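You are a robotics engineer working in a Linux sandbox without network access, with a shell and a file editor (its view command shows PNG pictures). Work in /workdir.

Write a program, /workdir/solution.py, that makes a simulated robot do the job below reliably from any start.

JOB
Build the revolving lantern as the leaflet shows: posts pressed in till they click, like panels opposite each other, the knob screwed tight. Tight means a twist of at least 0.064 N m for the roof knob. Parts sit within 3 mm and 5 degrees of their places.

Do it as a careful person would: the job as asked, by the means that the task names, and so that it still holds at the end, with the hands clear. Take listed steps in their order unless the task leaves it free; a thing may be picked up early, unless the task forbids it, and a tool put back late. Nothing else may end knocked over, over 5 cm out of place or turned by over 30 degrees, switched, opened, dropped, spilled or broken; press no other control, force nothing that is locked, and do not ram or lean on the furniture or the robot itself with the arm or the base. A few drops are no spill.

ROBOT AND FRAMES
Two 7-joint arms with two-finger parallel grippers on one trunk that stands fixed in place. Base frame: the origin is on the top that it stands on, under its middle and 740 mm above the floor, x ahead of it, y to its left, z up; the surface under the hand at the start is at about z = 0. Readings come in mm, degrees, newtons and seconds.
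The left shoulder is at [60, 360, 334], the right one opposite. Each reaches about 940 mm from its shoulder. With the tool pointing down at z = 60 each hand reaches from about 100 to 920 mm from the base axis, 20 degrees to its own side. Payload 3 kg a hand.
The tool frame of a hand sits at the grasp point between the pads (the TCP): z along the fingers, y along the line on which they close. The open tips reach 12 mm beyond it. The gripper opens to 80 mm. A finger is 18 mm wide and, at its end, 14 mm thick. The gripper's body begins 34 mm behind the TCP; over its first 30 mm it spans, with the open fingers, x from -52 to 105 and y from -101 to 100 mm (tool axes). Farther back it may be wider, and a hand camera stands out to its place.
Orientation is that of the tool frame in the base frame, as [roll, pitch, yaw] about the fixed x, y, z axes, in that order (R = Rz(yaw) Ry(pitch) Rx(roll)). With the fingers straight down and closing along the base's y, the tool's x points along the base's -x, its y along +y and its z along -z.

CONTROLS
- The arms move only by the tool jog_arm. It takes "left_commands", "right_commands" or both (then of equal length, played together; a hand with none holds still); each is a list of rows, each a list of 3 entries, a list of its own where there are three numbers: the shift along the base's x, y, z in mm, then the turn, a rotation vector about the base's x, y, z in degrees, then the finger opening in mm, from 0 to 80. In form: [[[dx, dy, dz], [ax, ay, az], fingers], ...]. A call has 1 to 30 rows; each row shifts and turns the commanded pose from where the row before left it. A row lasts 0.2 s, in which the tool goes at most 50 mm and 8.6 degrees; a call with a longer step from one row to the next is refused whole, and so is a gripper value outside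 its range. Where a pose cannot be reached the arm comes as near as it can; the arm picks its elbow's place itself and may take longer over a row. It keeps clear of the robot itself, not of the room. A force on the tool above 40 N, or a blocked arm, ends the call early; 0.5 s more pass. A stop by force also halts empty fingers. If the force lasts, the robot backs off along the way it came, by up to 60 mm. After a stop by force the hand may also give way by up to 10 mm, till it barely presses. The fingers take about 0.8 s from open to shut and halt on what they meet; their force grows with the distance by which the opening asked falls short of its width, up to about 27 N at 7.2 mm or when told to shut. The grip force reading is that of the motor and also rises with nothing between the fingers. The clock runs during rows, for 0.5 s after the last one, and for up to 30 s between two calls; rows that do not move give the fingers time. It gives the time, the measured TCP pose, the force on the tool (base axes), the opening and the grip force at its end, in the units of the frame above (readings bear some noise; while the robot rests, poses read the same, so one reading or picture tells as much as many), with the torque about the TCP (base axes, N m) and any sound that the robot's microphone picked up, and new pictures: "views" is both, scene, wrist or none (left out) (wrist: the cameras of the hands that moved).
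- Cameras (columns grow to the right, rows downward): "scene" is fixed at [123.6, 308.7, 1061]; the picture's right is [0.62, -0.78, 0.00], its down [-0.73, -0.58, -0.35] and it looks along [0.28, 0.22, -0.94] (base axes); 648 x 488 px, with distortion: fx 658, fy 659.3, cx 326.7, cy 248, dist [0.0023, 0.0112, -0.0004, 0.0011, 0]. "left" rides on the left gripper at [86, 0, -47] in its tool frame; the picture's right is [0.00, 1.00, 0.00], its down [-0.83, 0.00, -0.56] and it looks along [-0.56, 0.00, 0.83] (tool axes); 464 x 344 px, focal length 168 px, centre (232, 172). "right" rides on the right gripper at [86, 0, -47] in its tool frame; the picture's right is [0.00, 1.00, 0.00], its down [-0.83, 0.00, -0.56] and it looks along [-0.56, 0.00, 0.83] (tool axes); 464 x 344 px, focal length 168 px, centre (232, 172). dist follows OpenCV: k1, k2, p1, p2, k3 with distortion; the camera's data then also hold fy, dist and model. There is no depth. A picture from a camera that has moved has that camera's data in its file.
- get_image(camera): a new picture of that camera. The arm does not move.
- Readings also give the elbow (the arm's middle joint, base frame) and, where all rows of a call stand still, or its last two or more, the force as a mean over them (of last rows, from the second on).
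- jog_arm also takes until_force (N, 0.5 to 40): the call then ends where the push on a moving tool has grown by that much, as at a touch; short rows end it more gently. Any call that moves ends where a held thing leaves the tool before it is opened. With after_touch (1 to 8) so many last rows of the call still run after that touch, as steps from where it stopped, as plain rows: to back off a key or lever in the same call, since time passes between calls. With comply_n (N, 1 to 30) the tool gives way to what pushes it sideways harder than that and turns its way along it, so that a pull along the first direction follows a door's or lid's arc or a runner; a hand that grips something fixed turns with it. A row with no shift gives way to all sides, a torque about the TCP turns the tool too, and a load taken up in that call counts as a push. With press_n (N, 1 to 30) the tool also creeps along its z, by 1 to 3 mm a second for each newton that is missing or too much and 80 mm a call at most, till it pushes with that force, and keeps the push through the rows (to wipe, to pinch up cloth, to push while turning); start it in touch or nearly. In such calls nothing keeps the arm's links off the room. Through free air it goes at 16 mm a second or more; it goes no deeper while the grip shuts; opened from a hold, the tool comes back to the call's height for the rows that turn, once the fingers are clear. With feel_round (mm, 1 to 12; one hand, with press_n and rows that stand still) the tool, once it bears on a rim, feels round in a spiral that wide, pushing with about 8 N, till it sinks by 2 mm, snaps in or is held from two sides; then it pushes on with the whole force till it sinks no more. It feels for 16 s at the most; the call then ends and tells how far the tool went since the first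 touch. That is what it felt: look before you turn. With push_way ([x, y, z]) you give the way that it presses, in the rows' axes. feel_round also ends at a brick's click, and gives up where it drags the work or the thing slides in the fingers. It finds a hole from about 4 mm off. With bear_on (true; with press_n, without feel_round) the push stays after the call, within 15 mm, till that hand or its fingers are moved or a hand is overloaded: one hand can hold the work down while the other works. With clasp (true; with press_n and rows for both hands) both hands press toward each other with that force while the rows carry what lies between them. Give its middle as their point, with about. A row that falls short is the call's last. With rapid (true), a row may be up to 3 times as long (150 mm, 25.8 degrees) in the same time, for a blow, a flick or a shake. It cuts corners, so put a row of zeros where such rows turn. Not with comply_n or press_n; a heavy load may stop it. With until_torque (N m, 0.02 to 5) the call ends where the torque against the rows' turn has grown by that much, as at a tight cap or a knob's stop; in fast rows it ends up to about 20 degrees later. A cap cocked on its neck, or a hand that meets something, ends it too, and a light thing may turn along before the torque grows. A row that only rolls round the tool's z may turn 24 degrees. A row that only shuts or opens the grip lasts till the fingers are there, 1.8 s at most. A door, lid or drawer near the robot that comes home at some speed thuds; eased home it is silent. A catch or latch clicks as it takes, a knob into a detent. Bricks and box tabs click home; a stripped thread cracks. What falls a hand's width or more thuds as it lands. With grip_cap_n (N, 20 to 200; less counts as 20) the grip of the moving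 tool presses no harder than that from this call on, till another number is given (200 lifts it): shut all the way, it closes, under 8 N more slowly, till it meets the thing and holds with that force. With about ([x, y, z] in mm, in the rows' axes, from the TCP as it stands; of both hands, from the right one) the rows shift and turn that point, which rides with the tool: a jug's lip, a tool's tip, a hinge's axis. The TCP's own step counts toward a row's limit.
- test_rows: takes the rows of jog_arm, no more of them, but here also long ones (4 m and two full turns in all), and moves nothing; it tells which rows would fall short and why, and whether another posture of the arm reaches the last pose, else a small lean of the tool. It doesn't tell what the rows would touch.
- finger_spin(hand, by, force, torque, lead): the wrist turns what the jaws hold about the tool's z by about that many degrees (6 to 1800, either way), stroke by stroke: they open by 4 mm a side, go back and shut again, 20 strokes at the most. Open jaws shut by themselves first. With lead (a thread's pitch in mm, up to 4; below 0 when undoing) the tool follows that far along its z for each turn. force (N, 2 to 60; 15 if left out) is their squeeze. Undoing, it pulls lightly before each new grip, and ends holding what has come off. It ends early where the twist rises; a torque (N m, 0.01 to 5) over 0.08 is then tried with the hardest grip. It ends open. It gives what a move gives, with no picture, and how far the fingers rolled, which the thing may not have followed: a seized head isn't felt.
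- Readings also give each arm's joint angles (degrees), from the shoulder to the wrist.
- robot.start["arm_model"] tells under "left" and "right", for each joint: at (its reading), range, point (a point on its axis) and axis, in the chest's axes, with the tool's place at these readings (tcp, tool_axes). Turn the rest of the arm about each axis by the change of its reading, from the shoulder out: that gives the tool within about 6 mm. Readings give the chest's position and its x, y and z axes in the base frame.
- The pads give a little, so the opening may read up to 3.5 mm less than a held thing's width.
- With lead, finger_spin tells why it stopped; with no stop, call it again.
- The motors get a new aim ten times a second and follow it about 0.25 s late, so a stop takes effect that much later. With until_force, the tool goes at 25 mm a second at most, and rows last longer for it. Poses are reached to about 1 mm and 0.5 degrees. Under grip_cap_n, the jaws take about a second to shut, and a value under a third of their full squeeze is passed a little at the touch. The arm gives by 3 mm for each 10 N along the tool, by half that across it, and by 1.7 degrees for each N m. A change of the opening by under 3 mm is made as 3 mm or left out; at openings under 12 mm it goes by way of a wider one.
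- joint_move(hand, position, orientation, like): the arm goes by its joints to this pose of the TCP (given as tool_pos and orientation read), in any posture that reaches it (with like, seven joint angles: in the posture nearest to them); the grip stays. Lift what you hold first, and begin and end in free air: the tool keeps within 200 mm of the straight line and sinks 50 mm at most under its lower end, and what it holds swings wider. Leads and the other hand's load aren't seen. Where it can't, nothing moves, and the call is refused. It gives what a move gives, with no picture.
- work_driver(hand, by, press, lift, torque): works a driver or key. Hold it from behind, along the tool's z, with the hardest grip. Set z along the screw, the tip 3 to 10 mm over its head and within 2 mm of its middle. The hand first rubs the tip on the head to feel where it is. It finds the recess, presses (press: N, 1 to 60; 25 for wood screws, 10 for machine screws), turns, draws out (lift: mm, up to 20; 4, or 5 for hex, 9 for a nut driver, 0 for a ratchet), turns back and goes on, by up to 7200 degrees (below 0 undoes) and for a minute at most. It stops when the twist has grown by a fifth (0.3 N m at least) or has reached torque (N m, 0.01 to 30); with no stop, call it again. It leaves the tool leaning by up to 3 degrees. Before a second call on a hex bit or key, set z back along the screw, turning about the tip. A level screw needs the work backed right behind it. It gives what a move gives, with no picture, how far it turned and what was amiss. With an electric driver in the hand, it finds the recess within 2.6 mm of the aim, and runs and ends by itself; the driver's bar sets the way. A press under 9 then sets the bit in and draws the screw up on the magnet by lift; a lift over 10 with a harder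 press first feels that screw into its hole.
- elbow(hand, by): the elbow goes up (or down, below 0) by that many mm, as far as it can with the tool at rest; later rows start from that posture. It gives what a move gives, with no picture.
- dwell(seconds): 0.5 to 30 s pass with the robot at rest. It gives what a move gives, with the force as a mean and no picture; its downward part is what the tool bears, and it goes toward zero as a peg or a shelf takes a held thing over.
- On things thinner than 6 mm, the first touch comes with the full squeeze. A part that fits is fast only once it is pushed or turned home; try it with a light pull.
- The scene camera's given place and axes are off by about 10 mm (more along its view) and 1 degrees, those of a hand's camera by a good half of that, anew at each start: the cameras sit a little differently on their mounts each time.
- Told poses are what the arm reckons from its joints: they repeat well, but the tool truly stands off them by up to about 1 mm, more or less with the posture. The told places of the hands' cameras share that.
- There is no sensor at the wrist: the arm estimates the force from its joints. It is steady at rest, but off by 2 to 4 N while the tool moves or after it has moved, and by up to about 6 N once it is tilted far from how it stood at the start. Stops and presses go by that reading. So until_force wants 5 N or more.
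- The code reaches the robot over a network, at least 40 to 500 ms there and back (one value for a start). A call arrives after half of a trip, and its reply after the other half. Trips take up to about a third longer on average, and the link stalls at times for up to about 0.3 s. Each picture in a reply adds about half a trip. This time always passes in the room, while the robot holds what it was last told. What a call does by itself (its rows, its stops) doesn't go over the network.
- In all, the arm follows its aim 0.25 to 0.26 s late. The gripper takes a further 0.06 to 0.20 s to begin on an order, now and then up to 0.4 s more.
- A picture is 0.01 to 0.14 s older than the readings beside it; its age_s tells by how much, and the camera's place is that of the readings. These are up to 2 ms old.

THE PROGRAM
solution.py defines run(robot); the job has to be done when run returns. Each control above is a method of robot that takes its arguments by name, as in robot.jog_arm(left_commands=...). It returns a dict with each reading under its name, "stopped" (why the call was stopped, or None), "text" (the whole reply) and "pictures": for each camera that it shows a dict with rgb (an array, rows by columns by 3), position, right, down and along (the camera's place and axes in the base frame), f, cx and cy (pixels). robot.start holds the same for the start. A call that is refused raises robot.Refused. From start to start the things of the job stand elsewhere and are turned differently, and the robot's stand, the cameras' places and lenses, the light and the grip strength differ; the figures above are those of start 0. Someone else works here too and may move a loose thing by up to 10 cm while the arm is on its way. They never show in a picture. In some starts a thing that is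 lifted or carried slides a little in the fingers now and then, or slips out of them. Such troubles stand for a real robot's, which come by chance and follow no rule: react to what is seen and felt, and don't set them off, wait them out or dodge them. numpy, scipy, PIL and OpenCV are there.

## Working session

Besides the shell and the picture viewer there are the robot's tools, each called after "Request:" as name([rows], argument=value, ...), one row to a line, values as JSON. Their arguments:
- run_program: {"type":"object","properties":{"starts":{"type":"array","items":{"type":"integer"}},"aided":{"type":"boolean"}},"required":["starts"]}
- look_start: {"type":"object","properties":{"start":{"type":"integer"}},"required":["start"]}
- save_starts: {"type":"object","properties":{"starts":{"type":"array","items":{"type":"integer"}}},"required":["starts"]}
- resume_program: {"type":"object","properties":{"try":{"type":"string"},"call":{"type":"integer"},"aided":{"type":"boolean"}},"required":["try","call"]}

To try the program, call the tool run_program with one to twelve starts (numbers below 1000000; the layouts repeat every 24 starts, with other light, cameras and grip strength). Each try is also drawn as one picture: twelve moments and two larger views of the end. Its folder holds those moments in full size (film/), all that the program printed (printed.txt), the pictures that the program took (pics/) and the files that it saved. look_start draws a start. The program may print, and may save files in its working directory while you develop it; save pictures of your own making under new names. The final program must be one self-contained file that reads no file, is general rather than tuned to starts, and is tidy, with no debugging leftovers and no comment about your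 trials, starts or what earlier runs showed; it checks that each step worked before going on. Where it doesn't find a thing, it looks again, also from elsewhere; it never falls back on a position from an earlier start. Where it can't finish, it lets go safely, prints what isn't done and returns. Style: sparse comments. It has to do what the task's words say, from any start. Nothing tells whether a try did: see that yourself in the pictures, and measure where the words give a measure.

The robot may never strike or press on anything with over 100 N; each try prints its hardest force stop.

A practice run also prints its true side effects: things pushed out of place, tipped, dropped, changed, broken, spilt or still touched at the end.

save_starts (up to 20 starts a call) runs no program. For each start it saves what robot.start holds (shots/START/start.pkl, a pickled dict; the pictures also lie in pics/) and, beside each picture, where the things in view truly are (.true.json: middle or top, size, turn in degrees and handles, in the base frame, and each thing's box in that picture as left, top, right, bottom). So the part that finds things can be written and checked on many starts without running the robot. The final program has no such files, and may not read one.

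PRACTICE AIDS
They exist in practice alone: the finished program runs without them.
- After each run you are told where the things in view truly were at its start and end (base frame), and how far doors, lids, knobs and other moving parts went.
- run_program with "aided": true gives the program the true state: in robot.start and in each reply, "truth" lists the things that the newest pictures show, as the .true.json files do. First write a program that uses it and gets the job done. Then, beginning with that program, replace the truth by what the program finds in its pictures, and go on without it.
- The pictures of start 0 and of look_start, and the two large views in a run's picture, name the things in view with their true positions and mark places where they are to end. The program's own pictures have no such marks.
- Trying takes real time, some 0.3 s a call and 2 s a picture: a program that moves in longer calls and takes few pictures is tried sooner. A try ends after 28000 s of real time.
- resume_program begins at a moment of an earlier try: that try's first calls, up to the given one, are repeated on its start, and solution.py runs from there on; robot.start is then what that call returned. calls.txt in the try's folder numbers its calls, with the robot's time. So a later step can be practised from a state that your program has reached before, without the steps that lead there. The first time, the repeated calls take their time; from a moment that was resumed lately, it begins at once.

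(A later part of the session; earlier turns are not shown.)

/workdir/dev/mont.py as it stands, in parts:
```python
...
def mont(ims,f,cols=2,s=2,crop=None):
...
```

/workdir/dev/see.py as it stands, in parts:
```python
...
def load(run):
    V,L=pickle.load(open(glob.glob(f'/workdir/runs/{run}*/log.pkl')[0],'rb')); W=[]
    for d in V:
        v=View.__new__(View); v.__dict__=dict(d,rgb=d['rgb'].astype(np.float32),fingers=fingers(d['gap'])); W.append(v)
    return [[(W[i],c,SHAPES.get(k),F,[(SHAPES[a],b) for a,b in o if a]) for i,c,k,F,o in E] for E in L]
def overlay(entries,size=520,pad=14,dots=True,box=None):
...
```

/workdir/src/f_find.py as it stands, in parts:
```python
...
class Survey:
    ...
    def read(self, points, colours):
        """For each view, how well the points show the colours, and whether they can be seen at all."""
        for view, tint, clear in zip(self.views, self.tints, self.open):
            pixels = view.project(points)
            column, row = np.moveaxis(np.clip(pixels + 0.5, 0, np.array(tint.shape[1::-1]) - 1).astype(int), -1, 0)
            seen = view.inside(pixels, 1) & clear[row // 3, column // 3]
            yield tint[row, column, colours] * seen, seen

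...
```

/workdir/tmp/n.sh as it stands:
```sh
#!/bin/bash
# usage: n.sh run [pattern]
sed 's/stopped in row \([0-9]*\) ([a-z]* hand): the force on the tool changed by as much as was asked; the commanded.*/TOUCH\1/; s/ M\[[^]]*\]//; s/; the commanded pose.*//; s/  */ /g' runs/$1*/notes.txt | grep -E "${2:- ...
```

```bash
cd /workdir; sed -n '/#201 refit knob/,$p' tmp/x.txt | head -24; python3 dev/see.py 046_start0 184f,189f,197f 3 500; grep -h "^spin" runs/04[046]_*/notes.txt | sed 's/ M\[[^]]*\]//; s/  */ /g; s/the twist at the wrist rose to the torque asked for/TQ/' | cut -c1-130 | tail -42
```

```text
#201 refit knob [ 1.39 -0.89 -0.13 -0. 0. 0. ] 0.28
knob 0.29 [-0.54 1.5 4.18]
 truth roof knob [414.0, 276.0, 216.0] 95.00 0 [198.0, 234.0]
Setback: the knob is not tight on the roof
UNWOUND left 3.42 [ 16. -14. -2. 126. -0. 79. 0.] l t1287 [488.1 257.5 380.3] F[ 0.6 0.7 -0.3] gap 44.0/0 
#202 refit knob [-2.15 -2.51 -3.26 -0. -0. 0. ] 0.72
#203 search knob [[1.0, 0.72, 0.01], [0.6, 0.55, 0.0]] [414.71 274.86 198.14]
 truth roof knob [414.0, 276.0, 216.0] 95.00 0 [198.0, 234.0]
found knob [414.71 274.86 216.14] 0.01
== left 1.15 tilt 0 yaw 111 [0. 0.] 
#204 refit knob [ 0.11 0.64 -0.04 -0. -0. 0. ] 0.85
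#205 refit knob [ 0.16 -0.14 -0.02 -0.01 -0. 0.01] 0.86
down [ 0.11 -0.47 -0.01] l t1322 [414.5 275.3 212.6] F[1.5 0.2 0.9] gap 44.0/0 
shut l t1324 [414.5 275.3 212.6] F[1.5 0.2 1. ] gap 24.6/27 
== left 0.86 tilt 0 yaw -149 [0. 0.] 
#206 held knob 0.85 1.79 1.75
 err knob [-0.4 0.2 0.4] tilt 1 1.4
#207 lantern [-1.8 0.4 0.04 -0.01 -0. -1.16] 0.37
#208 lantern [-1.83 0.39 -0.01 -0.01 -0. -1.06] 0.39
Setback: the base is not seen where it was
#209 lantern [-1.04 -1.16 -0. 0.12 -0.09 -0.4 ] 0.58
#210 lantern [11.08 0.9 -0.64 -0.04 -0.03 0.86] 0.27
#211 lantern [ 7.08 3.63 -0.04 0.03 -0.02 -1.15] 0.38
#212 lantern [-4.22 -2.62 0.24 -0.05 0.11 -0.51] 0.29
spin l t1393 [388.8 185.7 215.8] F[ 1.8 0.4 -1.2] gap 38.8/0 fingers rolled: 1060.0 | strokes: 7
spin l t1461 [387.3 185.9 213.5] F[ 1.4 1.7 -0.1] gap 38.8/0 fingers rolled: 930.0 | strokes: 6
spin l t1486 [387.7 185.7 213. ] F[ 1.2 1.4 -1. ] gap 38.4/0 fingers rolled: 135.0 | strokes: 3 | stopped: TQ
spin l t1498 [388.2 185.7 212.7] F[ 1.5 2.1 -0.8] gap 39.8/0 fingers rolled: 8.0 | strokes: 2 | stopped: TQ
spin l t1116 [239.4 -7. 212.9] F[-0.4 -1.6 1.2] gap 38.6/0 fingers rolled: 940.0 | strokes: 6
spin l t1182 [238.3 -7.5 212.3] F[0.7 0. 1.1] gap 38.8/0 fingers rolled: 900.0 | strokes: 6
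spin l t1218 [238.3 -7.9 211.8] F[ 0.1 -0.8 2.2] gap 39.0/0 fingers rolled: 287.0 | strokes: 4 | stopped: TQ
spin l t1231 [238.5 -8.4 212. ] F[0. 0.4 0.3] gap 38.8/0 fingers rolled: 2.0 | strokes: 2 | stopped: TQ
spin l t1111 [225. -84. 214.2] F[-0.8 -0.7 -0.5] gap 38.5/0 fingers rolled: 970.0 | strokes: 6
spin l t1176 [225.5 -84. 212.1] F[-1.6 0.1 1.1] gap 38.6/0 fingers rolled: 900.0 | strokes: 6
spin l t1213 [225.8 -84.2 211.2] F[ 0.6 -1.7 -0.7] gap 38.9/0 fingers rolled: 287.0 | strokes: 4 | stopped: TQ
spin l t1225 [225.5 -84. 211.1] F[-0.2 -1.3 0.3] gap 38.8/0 fingers rolled: 2.0 | strokes: 2 | stopped: TQ
spin l t1160 [392.7 182. 214.8] F[-1.8 0. 0.2] gap 39.5/0 fingers rolled: 950.0 | strokes: 6
spin l t1228 [391.9 182.2 211.6] F[3. 1.4 0. ] gap 40.4/0 fingers rolled: 940.0 | strokes: 6
spin l t1263 [392.1 182.5 211.1] F[0.3 2.3 1.3] gap 39.7/0 fingers rolled: 250.0 | strokes: 4 | stopped: TQ
spin l t1275 [392.5 182.9 210.4] F[ 0. 1. -1.1] gap 38.8/0 fingers rolled: 2.0 | strokes: 2 | stopped: TQ
spin l t1353 [305.6 -72.9 215.3] F[ 2. -1.6 1.6] gap 40.5/0 fingers rolled: 970.0 | strokes: 6
spin l t1420 [307.5 -77.4 213.9] F[ 3.5 -0.9 0.9] gap 40.3/0 fingers rolled: 900.0 | strokes: 6
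spin l t1467 [308.2 -76.2 213.5] F[ 0.9 -1.1 -0.4] gap 39.2/0 fingers rolled: 364.0 | strokes: 5 | stopped: TQ
spin l t1480 [308. -76.3 213.3] F[ 3.9 -2.4 0.6] gap 39.2/0 fingers rolled: 2.0 | strokes: 2 | stopped: TQ
spin l t1209 [416. 274.5 215.3] F[ 0.2 0.2 -0.3] gap 40.0/0 fingers rolled: 1080.0 | strokes: 7
spin l t1276 [414.2 275.3 213.2] F[ 1.4 0. -0.1] gap 38.9/0 fingers rolled: 900.0 | strokes: 6
spin l t1490 [416.9 274.8 219.1] F[ 1.2 0.9 -1.1] gap 39.6/0 fingers rolled: 213.0 | strokes: 4 | stopped: TQ
spin l t1504 [417.5 275.7 222. ] F[ 1.1 0.2 -0.9] gap 40.7/0 fingers rolled: 22.0 | strokes: 2 | stopped: TQ
spin l t1517 [417.6 275.8 222.1] F[ 2.5 0.9 -1.8] gap 38.7/0 fingers rolled: 2.0 | strokes: 2 | stopped: TQ
spin l t1529 [417.9 276.6 222.2] F[ 1.6 0. -2.3] gap 38.9/0 fingers rolled: 2.0 | strokes: 2 | stopped: TQ
spin l t1193 [245.7 -61.2 218.4] F[ 1.4 -1.2 0.2] gap 38.6/0 fingers rolled: 990.0 | strokes: 7
spin l t1260 [245.1 -61.3 217.1] F[1.4 0.3 0.1] gap 38.6/0 fingers rolled: 900.0 | strokes: 6
spin l t1296 [245.8 -61.4 216.6] F[ 0.6 -1.1 -1.3] gap 38.6/0 fingers rolled: 261.0 | strokes: 4 | stopped: TQ
spin l t1308 [246.2 -60.9 216.5] F[ 0.5 -0.6 -1.2] gap 38.4/0 fingers rolled: 2.0 | strokes: 2 | stopped: TQ
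spin r t1269 [217.8 -40. 216.7] F[-0.1 1.6 -0.1] gap 40.3/0 fingers rolled: 1090.0 | strokes: 7
spin r t1335 [217.9 -40.4 213.7] F[ 1.9 -0.2 0.1] gap 40.3/0 fingers rolled: 900.0 | strokes: 6
spin r t1360 [218.2 -39.7 213. ] F[-1.2 -0.1 -0.3] gap 39.2/0 fingers rolled: 136.0 | strokes: 3 | stopped: TQ
spin r t1373 [218.5 -39.7 212.9] F[ 0. -1.1 -1.2] gap 40.3/0 fingers rolled: 8.0 | strokes: 2 | stopped: TQ
spin l t2865 [386.6 187.2 216.1] F[ 1. 0.8 -0.6] gap 38.9/0 fingers rolled: 990.0 | strokes: 7
spin l t2933 [386.8 187.5 214.9] F[-0.2 0.6 -0.9] gap 38.8/0 fingers rolled: 940.0 | strokes: 6
spin l t2968 [386.9 187.1 214.4] F[ 1.3 0.8 -0.3] gap 38.4/0 fingers rolled: 209.0 | strokes: 4 | stopped: TQ
spin l t2981 [387.1 186.8 214.1] F[1. 0.7 0.1] gap 39.6/0 fingers rolled: 9.0 | strokes: 2 | stopped: TQ
spin r t1236 [215.5 -9.5 216. ] F[1.1 0.5 0. ] gap 38.9/0 fingers rolled: 1000.0 | strokes: 7
spin r t1300 [214.5 -10.9 214.8] F[0.6 0.1 0.7] gap 38.9/0 fingers rolled: 900.0 | strokes: 6
spin r t1336 [214.4 -10.9 214.5] F[1.4 1.5 1. ] gap 38.6/0 fingers rolled: 250.0 | strokes: 4 | stopped: TQ
spin r t1348 [214.4 -10.9 214.3] F[ 2.2 -0.2 -0.4] gap 38.6/0 fingers rolled: 2.0 | strokes: 2 | stopped: TQ
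```

View /workdir/tmp/a.png

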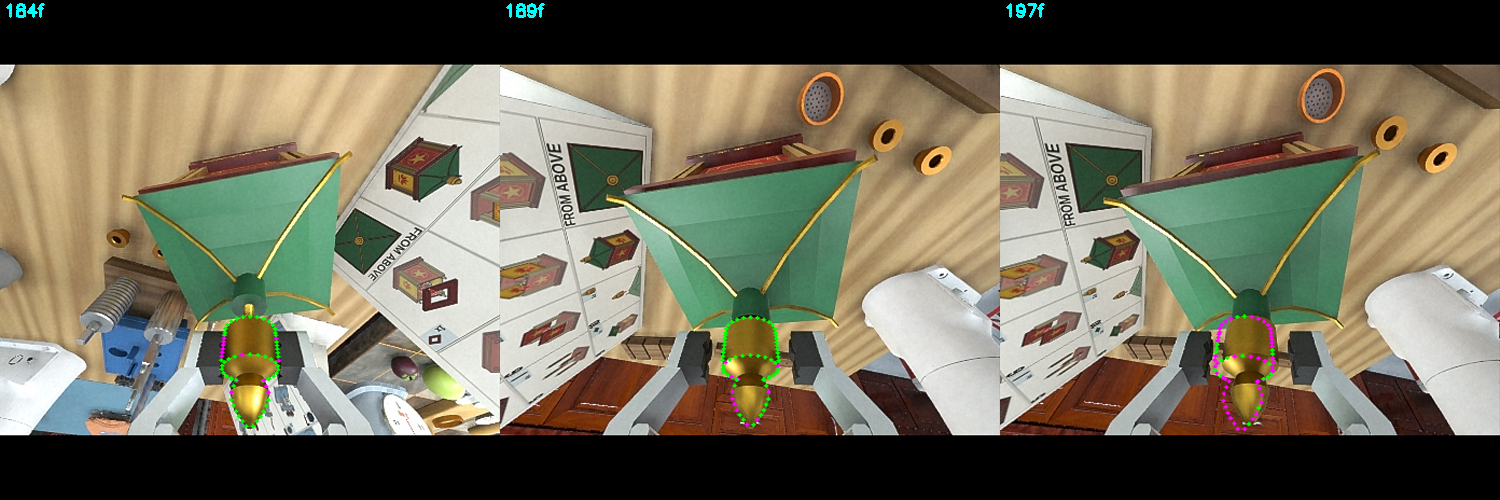

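```bash
cd /workdir; for f in runs/0{17,20,24,26,28,32,37,40,44,46}_*/notes.txt; do grep -q "^shut" $f || continue; echo "$(echo $f | cut -d/ -f2) grips $(grep -c '^shut' $f) slid $(grep -c SLID $f): $(awk '/^shut/{t=substr($3,2); s=$0; sub(/F\[.*/,"",s); gsub(/[][]/," ",s); split(s,a," ")} /^LOST/{l=$0; sub(/F\[.*/,"",l); gsub(/[][]/," ",l); split(l,b," "); printf "%s(dt%d z%d d%d) ", b[2], substr(b[4],2)-t, b[7], sqrt((b[5]-a[4])^2+(b[6]-a[5])^2)}' $f | cut -c1-120)"; done | awk '{n++} /dt/{print} END{print n" runs"}'
```

```text
017_start14 grips 15 slid 2: knob(dt0 z40 d0) 
017_start8 grips 12 slid 13: post(dt3 z254 d0) 
020_start22 grips 6 slid 5: drum(dt3 z209 d0) 
024_start28 grips 3 slid 2: lamp(dt4 z164 d80) 
028_start36 grips 13 slid 0: panel(dt2 z143 d0) panel(dt9 z289 d491) 
028_start45 grips 20 slid 2: lamp(dt2 z50 d0) frame(dt3 z99 d0) knob(dt3 z127 d0) 
032_start24 grips 6 slid 1: post(dt9 z278 d359) 
032_start37 grips 18 slid 0: knob(dt4 z171 d0) 
032_start42 grips 17 slid 0: knob(dt3 z126 d0) 
037_start24 grips 16 slid 1: knob(dt3 z141 d0) 
037_start40 grips 13 slid 5: panel(dt2 z143 d2) 
044_start23 grips 15 slid 0: drum(dt3 z159 d0) drum(dt9 z116 d91) drum(dt3 z190 d0) drum(dt0 z26 d0) drum(dt0 z26 d0) drum(dt0 z26 d0) drum(dt0 z26 d
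044_start8 grips 15 slid 3: post(dt3 z163 d0) 
046_start11 grips 18 slid 2: frame(dt3 z144 d0) 
046_start15 grips 12 slid 0: panel(dt3 z146 d5) panel(dt8 z279 d231) 
046_start23 grips 8 slid 0: panel(dt3 z137 d4) 
046_start7 grips 16 slid 1: knob(dt0 z20 d0) 
046_start8 grips 4 slid 2: post(dt9 z277 d280) 
59 runs
```

```bash
cd /workdir; for r in 046_start8 046_start23; do tmp/n.sh $r "." 220 | grep -v -E "^(posture| no)" | sed -n '/^LOST/,$p' | grep -v -E "^ *(File|~|\^|self|try|raise|arm|if)" | head -24; done; tmp/n.sh 046_start22 "^( no|posture right|UNW)" 260 | tail -n +1 | grep -A3 -m1 -n "other arm" | head; tmp/n.sh 046_start22 "^(posture right|UNW)" 160 | tail -3;  tmp/n.sh 046_start22 "^( no)" 330 | sort | uniq -c | sort -k4 -n | head -8
```

```text
LOST post l t560 [450.2 191. 277.9] F[-0.6 0.6 0.7] gap 0.0/26 heard: thud | stopped in row 17 (left hand): the held thing left the tool
Setback: the post is not in the fingers
#45 search post [] None
UNWOUND right 2.14 [-97. -7. -3. 118. -0. 79. 0.] r t628 [ -22.6 -833.2 379.5] F[-1.2 -1.2 -0.2] gap 0.0/27 
#46 search post [[0.55, 0.38, 31.71], [0.53, 0.38, 142.64], [0.53, 0.38, 153.6], [0.55, 0.36, 36.0]] [588.02 198.91 -11.65]
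#47 search post [] None
#48 search post [[0.51, 0.26, 89.1], [0.51, 0.25, 93.66], [0.48, 0.27, 95.27], [0.51, 0.24, 88.43]] [178.42 -41.87 15.61]
#49 search post [] None
found post [246.77 -46.32 16.68] 89.10
EXC Traceback (most recent call last):
 sockets.pop(self.install("post", sockets))
<run_path>.Failed: the post is not to be found
UNWOUND right 2.68 [-96. -7. -4. 118. -0. 79. 0.] r t775 [ -23.8 -833.3 379.9] F[-1.6 -0.5 -0.5] gap 80.0/0 
doubts []
LOST panel r t624 [363.5 346.2 137.2] F[-1.3 0.3 -0.8] gap 0.0/28 stopped in row 5 (right hand): the held thing left the tool
Setback: the panel is not in the fingers
#103 search panel [[0.59, 0.88, 88.34], [0.59, 0.85, 90.79], [0.59, 0.61, 75.25]] [422.87 41.11 17.47]
found panel [422.87 41.11 17.47] 88.34
UNWOUND right 2.61 [-96. -8. -4. 118. -0. 79. 0.] r t668 [ -24.9 -831.6 380. ] F[-2.2 1.3 -2.8] gap 80.0/0 
Setback: there is no way to bring the panel to its place
#104 search panel [] None
UNWOUND right 2.34 [-96. -7. -3. 118. -0. 79. 0.] r t725 [ -22.8 -833.3 379.6] F[-1. -0.5 -3.4] gap 0.0/27 
#105 search panel [[0.7, 0.44, 87.22], [0.7, 0.4, 50.47], [0.69, 0.39, 98.61], [0.69, 0.37, 95.8]] [414.63 58.35 55.78]
#106 search panel [[0.67, 0.97, 90.35], [0.68, 0.93, 89.19], [0.68, 0.92, 90.37]] [456.78 31.97 15.79]
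found panel [483.14 136.7 15.13] 89.65
Setback: there is no way to bring the panel to its place
#107 search panel [] None
UNWOUND right 2.50 [-96. -7. -4. 118. -0. 80. 0.] r t859 [ -23.9 -832.5 379.6] F[-0.3 0.6 -1.8] gap 0.0/28 
#108 search panel [[0.67, 0.44, 95.24], [0.64, 0.42, 147.11], [0.64, 0.4, 97.66], [0.66, 0.35, 117.76]] [415.2 45.77 54.15]
#109 search panel [] None
#110 search panel [[0.66, 0.35, 91.48], [0.66, 0.32, 58.35], [0.65, 0.31, 91.4], [0.67, 0.3, 110.48]] [420.73 49.56 40.2 ]
#111 search panel [] None
found panel [447.03 154.28 37.42] 88.52
EXC Traceback (most recent call last):
 first = self.install("panel", SIDES, "red")
<run_path>.Failed: the panel is not to be found
UNWOUND right 2.47 [-96. -8. -4. 118. -0. 79. 0.] r t1008 [ -22.8 -832.4 379.8] F[-0.2 0.9 -1.6] gap 80.0/0 
doubts []
17: no right 4.81 tilt 0 yaw -3 [0. 0.] short: row 11, 12, 13, 14, 15, 16, 17, 18, 19, 20 (row 11: the arm would meet the other arm; short by 10.0 mm and 2.0 degrees; no clear posture reaches the last pose from here; i
18-posture right 2.20 [-97. -8. -3. 118. -0. 79. 0.] [-100. -8. 0. 118. 0. 79. 0.]
19- no right 5.60 tilt 0 yaw 177 [0. 0.] short: row 11, 12, 13, 14, 20 (row 11: the arm would meet the other arm; short by 6.0 mm and 0.0 degrees; no clear posture reaches the last pose from here; it does with the tool 
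20-posture right 2.20 [-97. -8. -3. 118. -0. 79. 0.] [-100. -8. 0. 118. 0. 79. 0.]
UNWOUND right 2.37 [ 59. -14. 2. 125. 1. 79. -0.] r t626 [271.6 26.7 379.5] F[ 1.4 -1. 0.8] gap 31.9/0 
posture right 56.85 [-41. 14. -64. 103. 9. 101. -9.] [-100. 7. 0. 104. 0. 100. -0.]
UNWOUND right 3.16 [-95. -8. -4. 118. -0. 79. 0.] r t641 [ -23.7 -832.4 380.2] F[-0.4 -0.9 -1.6] gap 31.9/0 
      1  no right 4.81 tilt 0 yaw -3 [0. 0.] short: row 11, 12, 13, 14, 15, 16, 17, 18, 19, 20 (row 11: the arm would meet the other arm; short by 10.0 mm and 2.0 degrees; no clear posture reaches the last pose from here; i
      2  no left 4.82 tilt 10 yaw 103 [0. 0.] hort: row 12, 13 (row 12: the arm would meet the other arm; short by 26.0 mm and 2.0 degrees; another posture of the arm reaches the last pose)
      2  no left 4.82 tilt 10 yaw 103 [0. 0.] hort: row 14, 15 (row 14: the arm would meet the other arm; short by 24.0 mm and 2.0 degrees; another posture of the arm reaches the last pose)
      2  no left 4.82 tilt 11 yaw 103 [0. 0.] hort: row 12, 13 (row 12: the arm would meet the other arm; short by 27.0 mm and 2.0 degrees; another posture of the arm reaches the last pose)
      4  no left 4.82 tilt 11 yaw 103 [0. 0.] hort: row 12, 13 (row 12: the arm would meet the other arm; short by 24.0 mm and 2.0 degrees; another posture of the arm reaches the last pose)
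      6  no left 4.82 tilt 11 yaw 103 [0. 0.] hort: row 12, 13 (row 12: the arm would meet the other arm; short by 26.0 mm and 2.0 degrees; another posture of the arm reaches the last pose)
      2  no left 4.92 tilt 10 yaw 103 [0. 0.] hort: row 14, 15 (row 14: the arm would meet the other arm; short by 24.0 mm and 3.0 degrees; another posture of the arm reaches the last pose)
      6  no left 4.92 tilt 10 yaw 102 [0. 0.] hort: row 12, 13 (row 12: the arm would meet the other arm; short by 26.0 mm and 3.0 degrees; another posture of the arm reaches the last pose)
```

```bash
cd /workdir; cat > tmp/t17.py <<'E'
import sys
exec(open('/workdir/dev/see.py').read().split("if __name__")[0])
ims=[]
for a in sys.argv[1:]:
    run,idx=a.split(':'); L=load(run)
    for t in idx.split(','):
        for e in L[int(t)][:4]:
            ims.append((t,overlay([e],464,box=(232,172,232))[60:404]))
mont(ims,'/workdir/tmp/a.png',3,1)
E
python3 tmp/t17.py 046_start23:103 046_start8:45,47
```

```text
(no output)
```

View /workdir/tmp/a.png

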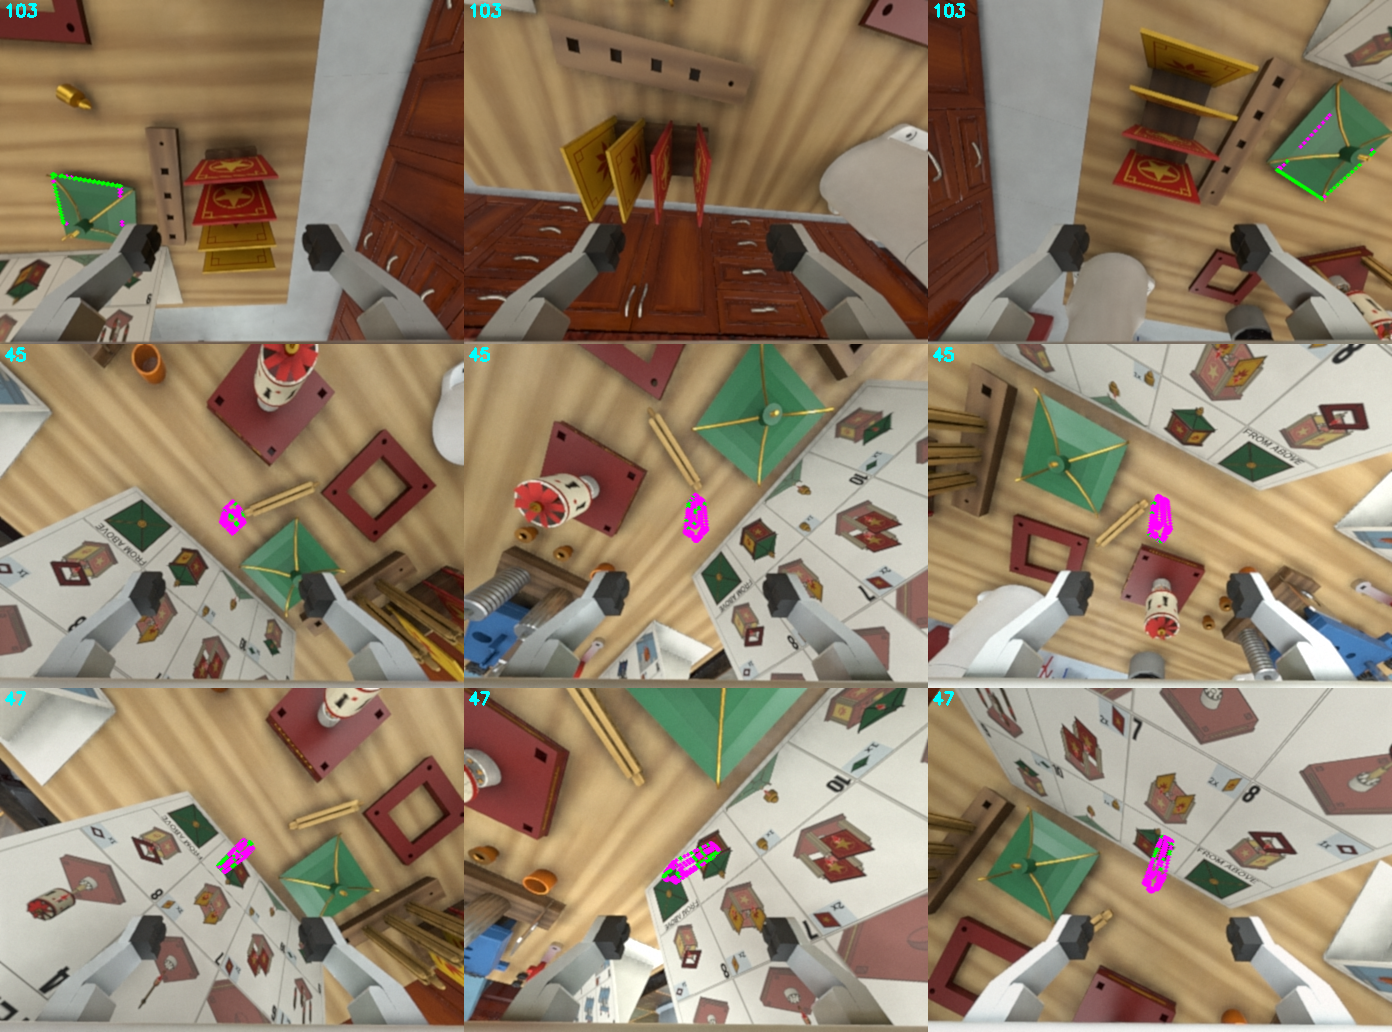

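```bash
cd /workdir; wc src/*.py; cat src/h_build.py
```

```text
    89    295   2409 src/a_geom.py
   207   1394  10941 src/b_vision.py
   221   1283   9092 src/c_parts.py
   218   1130  10296 src/d_arm.py
    97    556   4479 src/e_space.py
   309   2299  18783 src/f_find.py
   440   2872  23721 src/g_handle.py
   212   1310  11520 src/g_look.py
   119    919   7119 src/g_right.py
   315   1786  16266 src/h_build.py
    14     49    442 src/i_run.py
  2241  13893 115068 total


# ---------------------------------------------------------------- building

# Height over its seat from which a part can strike, how far short of the seat it counts as in, and the push to send it home.
FITS = {"lamp": (8, 5, 8), "spindle": (16, 7, 0), "drum": (67, 6, 0), "post": (13, 7, 0), "panel": (110, 18, 6),
        "frame": (14, 7, 10), "roof": (10, 5, 10), "knob": (11, 9, 0)}
SIDES = [flat(yaw=yaw) @ flat(0, SOCKET, BASE_TOP) for yaw in SQUARE]
LEAD, TIGHT = 1.0, 0.064


class Builder(Righter):
    sure = False

    def loose(self, kind, colour=None):
        return [t for t in self.things if t.kind == kind and t.seat is None and colour in (None, t.colour)]

    def fitted(self, kind):
        return [t for t in self.things if t.kind == kind and t.seat is not None]

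    def track_lantern(self, views):
        """Corrects the lantern's place if the views show it; gives the share of its edges that they show."""
        share, frame = self.refit_lantern(views)
        if share < 0.72:
            share, frame = max((share, frame), self.refit_lantern(views, 8.0, (16, 10, 6, 3, 2)), key=lambda entry: entry[0])
        self.place_lantern(frame if share > 0.55 else self.base.frame)
        return share

    def aim(self, load):
        view = load.arm.view()
        self.refit_held(load, view)
        if self.track_lantern([view]) < 0.42 and not self.sure:
            raise Lost(self.base, "is not seen where it was")

    def lower(self, load, seat, offset):
        """Brings the held part down on its seat; gives how far above it the part has stopped."""
        arm, entry = load.arm, FITS[load.thing.kind][0]

        def goal(height):
            return moved(self.base.frame @ seat, height * UP + offset) @ inverse(load.held)

        self.aim(load)
        for look, height in enumerate((entry + 14, entry + 6, entry + 8, entry + 8, entry + 8)):
            self.settle(arm, goal(height), look=True, until_force=10)
            self.aim(load)
            off = inverse(moved(self.base.frame @ seat, height * UP + offset)) @ load.frame
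            self.note("off", off[:3, 3], turn_of(off))
            if look and np.linalg.norm(off[:2, 3]) < 1.8 and np.linalg.norm(turn_of(off)) < 1.5:
                break
        arm.go(goal(entry + 3), goal(2.8 if load.thing.kind == "post" else -6 - load.slid), step=5, until_force=7)
        self.note("in", load.frame[2, 3], arm=arm)
        self.check_load()
        return load.frame[2, 3] - seat[2, 3]

    def press(self, arm, force):
        """Pushes down with that force and eases off, but not so far that the lantern is lifted; true at a click."""
        arm.jog(arm.rest_rows(9), press_n=force, push_way=[0, 0, -1])
        self.note("press", arm=arm)
        heard = arm.heard
        arm.go(moved(arm.tool, 0.3 * max(arm.force[2] - 6, 0) * UP), step=4, rest=1)
        return heard or arm.heard

    def click(self, load):
        """Lets go of a post and presses on its shoulders; a gripped post would jerk the drum off as it snaps in."""
        arm, shoulders = load.arm, apply(load.frame, (0, 0, 124.5))
        self.load, load.thing.frame = None, moved(load.frame, -2.8 * UP)
        arm.grip(32)
        tips = apply(arm.tool, (np.clip(-40 * arm.tool[2, 0], -8, 8), 0, 12))
        arm.go(moved(arm.tool, shoulders - tips), step=15)
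        arm.grip(10)
        load.clicked = load.clicked or any(self.press(arm, force) for force in (16, 24, 30, 30))
        if not load.clicked:
            self.doubts.append("a post was not heard to click")
        arm.go(moved(arm.tool, 6 * UP), step=4)
        arm.grip(32)
        arm.go(moved(arm.tool, 32 * UP), step=15, look=True)

    def insert(self, load, seat):
        arm, kind = load.arm, load.thing.kind
        entry, within, push = FITS[kind]
        for attempt, offset in enumerate(((0, 0), (0, 0), (2, 0), (-2, 0), (0, 1.5), (0, -1.5), (4, 0), (-4, 0))):
            offset = unit(arm.tool[:3, :2].T * (1, 1, 0)).T @ offset
            if kind == "drum" and attempt:
                offset = offset / 2 + self.spindle_tip(arm) - apply(self.base.frame @ seat, (0, 0, 66)) * (1, 1, 0)
            left = self.lower(load, seat, offset)
            load.clicked |= arm.heard
            if left < within:
                break
            self.note("MISS", kind, left)
            arm.go(moved(arm.tool, (max(entry - left, 0) + 18) * UP), step=6, look=True)
            self.check_load()
        else:
            raise Blocked("the %s does not go into its place" % kind)
        if push and left > 1:
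            self.press(arm, push)

    def spindle_tip(self, arm):
        """Moves the drum out of the camera's way to see where the spindle points."""
        start = arm.tool
        arm.go(moved(start, -55 * start[:3, 0] * (1, 1, 0)), step=20, rest=1, look=True)
        self.check_load()
        frame = self.refit_leaning(self.fitted("spindle")[0], [arm.view()])[1]
        arm.go(start, step=20, rest=1, look=True)
        return apply(frame, (0, 0, 104)) * (1, 1, 0)

    def deliver(self, load, seats, top):
        """Carries the held part to the best of the seats and puts it in; gives the seat's number and the part's frame there."""
        arm, kind = load.arm, load.thing.kind
        turned = [(index, seat @ flat(yaw=yaw)) for index, seat in enumerate(seats) for yaw in GRIPS[kind][4]]

        def test(arm, tool, slant, index, seat):
            return self.way(arm, moved(tool, -4 * UP), top) and (tool, index, seat)

        for _ in range(3):
            tools = [self.base.frame @ seat @ inverse(load.held) for _, seat in turned]
            prices = self.rate(arm, tools, load.gap + 14, self.space(load.thing), top)[0][0]
            choice = self.pick([(price, arm, tool, np.zeros(3), *entry) for price, tool, entry in zip(prices, tools, turned)], test)
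            if not choice:
                break
            tool, index, seat = choice
            try:
                self.travel(arm, moved(tool, (FITS[kind][0] + 55) * UP), top, look=True)
                arm.make_way([moved(tool, -4 * UP)])
                self.insert(load, seat)
                return index, seat
            except Blocked as setback:
                self.note("Blocked:", setback)
                self.shunned.append((arm, tool, np.zeros(3)))
                arm.go(moved(arm.tool, max(top - arm.tool[2, 3], 20) * UP), step=20)
        self.hindered.append((arm, load.thing))
        self.put_back(load)
        raise Lost(load.thing, "could not be brought to its place")

    def install(self, kind, seats, colour=None):
        """Puts a part of that kind on one of the seats, given in the base's frame, and tells on which."""
        thing, trouble = max(self.loose(kind, colour), key=lambda t: np.linalg.norm(t.slot[:2, 3]) if t.holder else 0), None
        self.sure = False
        for _ in range(8):
            try:
                if isinstance(trouble, Lost) and trouble.thing is self.base:
                    before = self.base.frame
                    self.find(self.base)
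                    self.sure = apart(before, self.base.frame) < 4
                if trouble or kind == "knob":
                    self.find(thing)
                arm, grasp, slant, top, _ = self.prepare(thing, [self.base.frame @ seat for seat in seats])
                load = self.take(arm, thing, grasp, slant, top)
                index, seat = self.deliver(load, seats, top)
                if kind == "post" and not self.fitted("post"):
                    self.make_room(load, seat)
                if kind == "knob":
                    self.screw(load, seat)
                elif kind == "post":
                    self.click(load)
                else:
                    self.release()
                self.truth(arm, thing.kind, "base", "drum", near=self.base.place)
                self.confirm(load, seat)
                return index
            except Setback as setback:
                self.note("Setback:", setback)
                trouble = setback
                self.back_off()
        raise Failed("the %s could not be fitted: %s" % (kind, trouble))

    def confirm(self, load, seat):
        """Counts the part as fitted if the camera shows it in its seat, if need be from other sides."""
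        arm, thing = load.arm, load.thing
        left, views = thing.frame, [arm.view()]
        for again in (False, True):
            if again:
                arm.opening = 80.0
                views = self.look_at(arm, apply(left, (0, 0, 20)), (-50, 70), (200, 240, 280), -12) or views
            thing.seat, thing.frame = seat, self.base.frame @ seat
            if self.track_lantern(views) < 0.5 and again:
                self.search_lantern(views)
            leaning = thing.kind in ("spindle", "drum")
            share, frame = self.refit_leaning(thing, views) if leaning else self.refit(thing, views, 1.0)
            off = inverse(thing.frame) @ frame
            self.note("seat", thing.kind, share, off[:3, 3], turn_of(off))
            seen = share > FAIR[thing.kind] - 0.05 and (leaning or np.linalg.norm(off[:3, 3]) < 3 and lean_of(off) < 4)
            if seen or again and thing.kind == "post" and load.clicked:
                if thing.kind in ("lamp", "roof"):
                    thing.seat = inverse(self.base.frame) @ frame
                    self.place_lantern(self.base.frame)
                thing.holder, thing.grip = None, "tip" if thing.kind == "drum" else thing.kind
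                return
        thing.seat, thing.frame = None, left
        raise Lost(thing, "does not sit right")

    def straighten(self, thing):
        """Sets the spindle, or the drum with it, upright where it has tipped in the lamp's hole; false if it is gone."""
        views, best = [self.active.view()], 0.0
        for _ in range(6):
            upright = self.base.frame @ thing.seat
            share, frame = self.refit_leaning(thing, views)
            best = max(best, share)
            self.truth(self.active, thing.kind, "base", near=self.base.place)
            try:
                if share < FAIR[thing.kind] - 0.05:
                    self.active.opening = 80.0
                    views = self.look_at(self.active, apply(upright, (0, 0, 55)), (-30, 60), (170, 200, 240), -26) or views
                elif lean_of(frame) < 2:
                    return True
                else:
                    thing.frame = frame
                    plan = self.choose(thing, [upright])
                    if not plan:
                        break
                    arm, grasp, slant, top, _ = plan
                    load = self.seize(arm, thing, grasp, slant, top)
                    arm.go(upright @ inverse(load.held), step=2, swing=1, rest=2)
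                    self.release()
                    views, best = [arm.view()], 0.0
            except Setback as setback:
                self.note("Setback:", setback)
                self.back_off()
                views = [self.active.view()]
            self.track_lantern(views)
        self.doubts.append("the %s may not stand upright" % thing.kind)
        return best > FAIR[thing.kind] - 0.15

    def keep_drum(self):
        """Makes sure that the drum is still on its spindle, and puts it back there if it is not."""
        drum, = self.fitted("drum")
        if not self.straighten(drum):
            seat, drum.seat, drum.grip = drum.seat, None, "drum"
            self.find(drum)
            self.straighten(*self.fitted("spindle"))
            self.install("drum", [seat])

    def awkwardness(self, places):
        """The left arm's strain at the hardest of the later steps, with the lantern at each of these places."""
        holds = [[side @ pose((0, 0, 101), downward(yaw, tilt)) for yaw in (0, 180) for tilt in (0, 10)] for side in SIDES]
        holds.append([pose((0, 0, 210), downward(yaw)) for yaw in SQUARE])
        tools = np.array([flat(*place, 0, yaw_of(self.base.frame)) @ np.array(holds) for place in places])
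        return self.arms[0].strain(tools.reshape(-1, 4, 4)).reshape(tools.shape[:3]).min(2).max(1)

    def make_room(self, load, seat):
        """Slides the lantern by its first post away from the robot, where no hand could finish it."""
        arm, place = load.arm, self.base.place[:2]
        if self.awkwardness([place])[0] < 3:
            return
        free = self.clearance(self.base, *[t for t in self.things if t.seat is not None], load.thing)
        tall = np.minimum(cv2.distanceTransform((self.clutter < 90).astype(np.uint8), cv2.DIST_L2, 5), 45) * CELL
        spots = GRID[::3, ::3][free[::3, ::3] > 104]
        way = place + np.linspace(0.25, 1, 8)[:, None, None] * (spots - place)
        spots = np.vstack([place, spots[free[cells(way)].min(0) > min(102, free[cells(place)] - 3)]])
        spots = spots[np.argsort(np.linalg.norm(spots - place, axis=1))[:200]]
        price = 8 * self.awkwardness(spots) + 0.1 * np.linalg.norm(spots - place, axis=1) - 0.4 * tall[cells(spots)]
        start = arm.tool
        arm.go(moved(start, np.append(spots[price.argmin()] - place, 0)), step=8, rest=1, until_force=16)
        self.note("dragged", spots[price.argmin()], arm=arm)
        self.place_lantern(arm.tool @ inverse(start) @ self.base.frame)
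        load.clicked |= arm.heard
        arm.grip(32, look=True)
        self.track_lantern([arm.view()])
        load.held = inverse(arm.tool) @ moved(self.base.frame @ seat, 2.8 * UP)

    def spin(self, arm, by, torque):
        """Turns the knob along its thread; gives how far, and whether it stopped at that torque."""
        reading = arm.call("finger_spin", hand=arm.hand, by=by, force=15, torque=torque, lead=np.sign(by) * LEAD)
        arm.opening = float(GRIPS["knob"][2])
        self.note("spin", arm=arm)
        return abs(reading["fingers rolled"]), "torque" in (reading["stopped"] or "")

    def screw(self, load, seat):
        """Runs the knob down until it is seen on the roof and a second, harder try turns it no further."""
        arm, knob, self.load = load.arm, load.thing, None
        for _ in range(8):
            stopped = self.spin(arm, 1800, TIGHT * 1.5)[1]
            turned, tight = self.spin(arm, 60, TIGHT * 2) if stopped else (0, False)
            view, home = arm.view(), self.base.frame @ seat
            share, knob.frame = max((self.refit(knob, [view], 1.5, (3, 2, 2), moved(home, z * UP)) for z in range(0, 8)),
                                    key=lambda entry: entry[0])
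            self.note("knob", share, knob.place - home[:3, 3])
            self.truth(arm, "knob", near=self.base.place)
            if share < FAIR["knob"] - 0.2 or tight and turned < 20:
                break
        cocked = tight and share > FAIR["knob"] and knob.place[2] - home[2, 3] > 3.5
        if cocked:
            self.spin(arm, -1800, TIGHT * 3)
        arm.grip(GRIPS["knob"][2])
        arm.go(moved(arm.tool, 50 * UP), step=15, look=True)
        if cocked or not tight:
            raise Lost(knob, "is not tight on the roof")

    def build(self):
        self.install("lamp", [flat(z=14)])
        axis = flat(*self.fitted("lamp")[0].seat[:2, 3])
        self.install("spindle", [axis @ flat(z=20)])
        self.straighten(*self.fitted("spindle"))
        self.install("drum", [axis @ flat(z=58)])
        sockets = [flat(*corner, 9) for corner in CORNERS]
        while sockets:
            sockets.pop(self.install("post", sockets))
        self.keep_drum()
        first = self.install("panel", SIDES, "red")
        self.install("panel", [SIDES[first - 2]], "red")
        sides = [SIDES[first - 1], SIDES[first - 3]]
        while sides:
            sides.pop(self.install("panel", sides, "yellow"))
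        self.install("frame", [flat(z=132)])
        self.straighten(*self.fitted("drum"))
        self.install("roof", [flat(z=136)])
        self.install("knob", [self.fitted("roof")[0].seat @ flat(z=61)])

    def retire(self):
        """Lets go of what is held and takes the hand away."""
        if self.active:
            try:
                self.back_off()
                self.park(self.active)
            except (Failed, self.robot.Refused) as trouble:
                self.doubts.append("the %s hand may not be clear: %s" % (self.active.hand, trouble))
```

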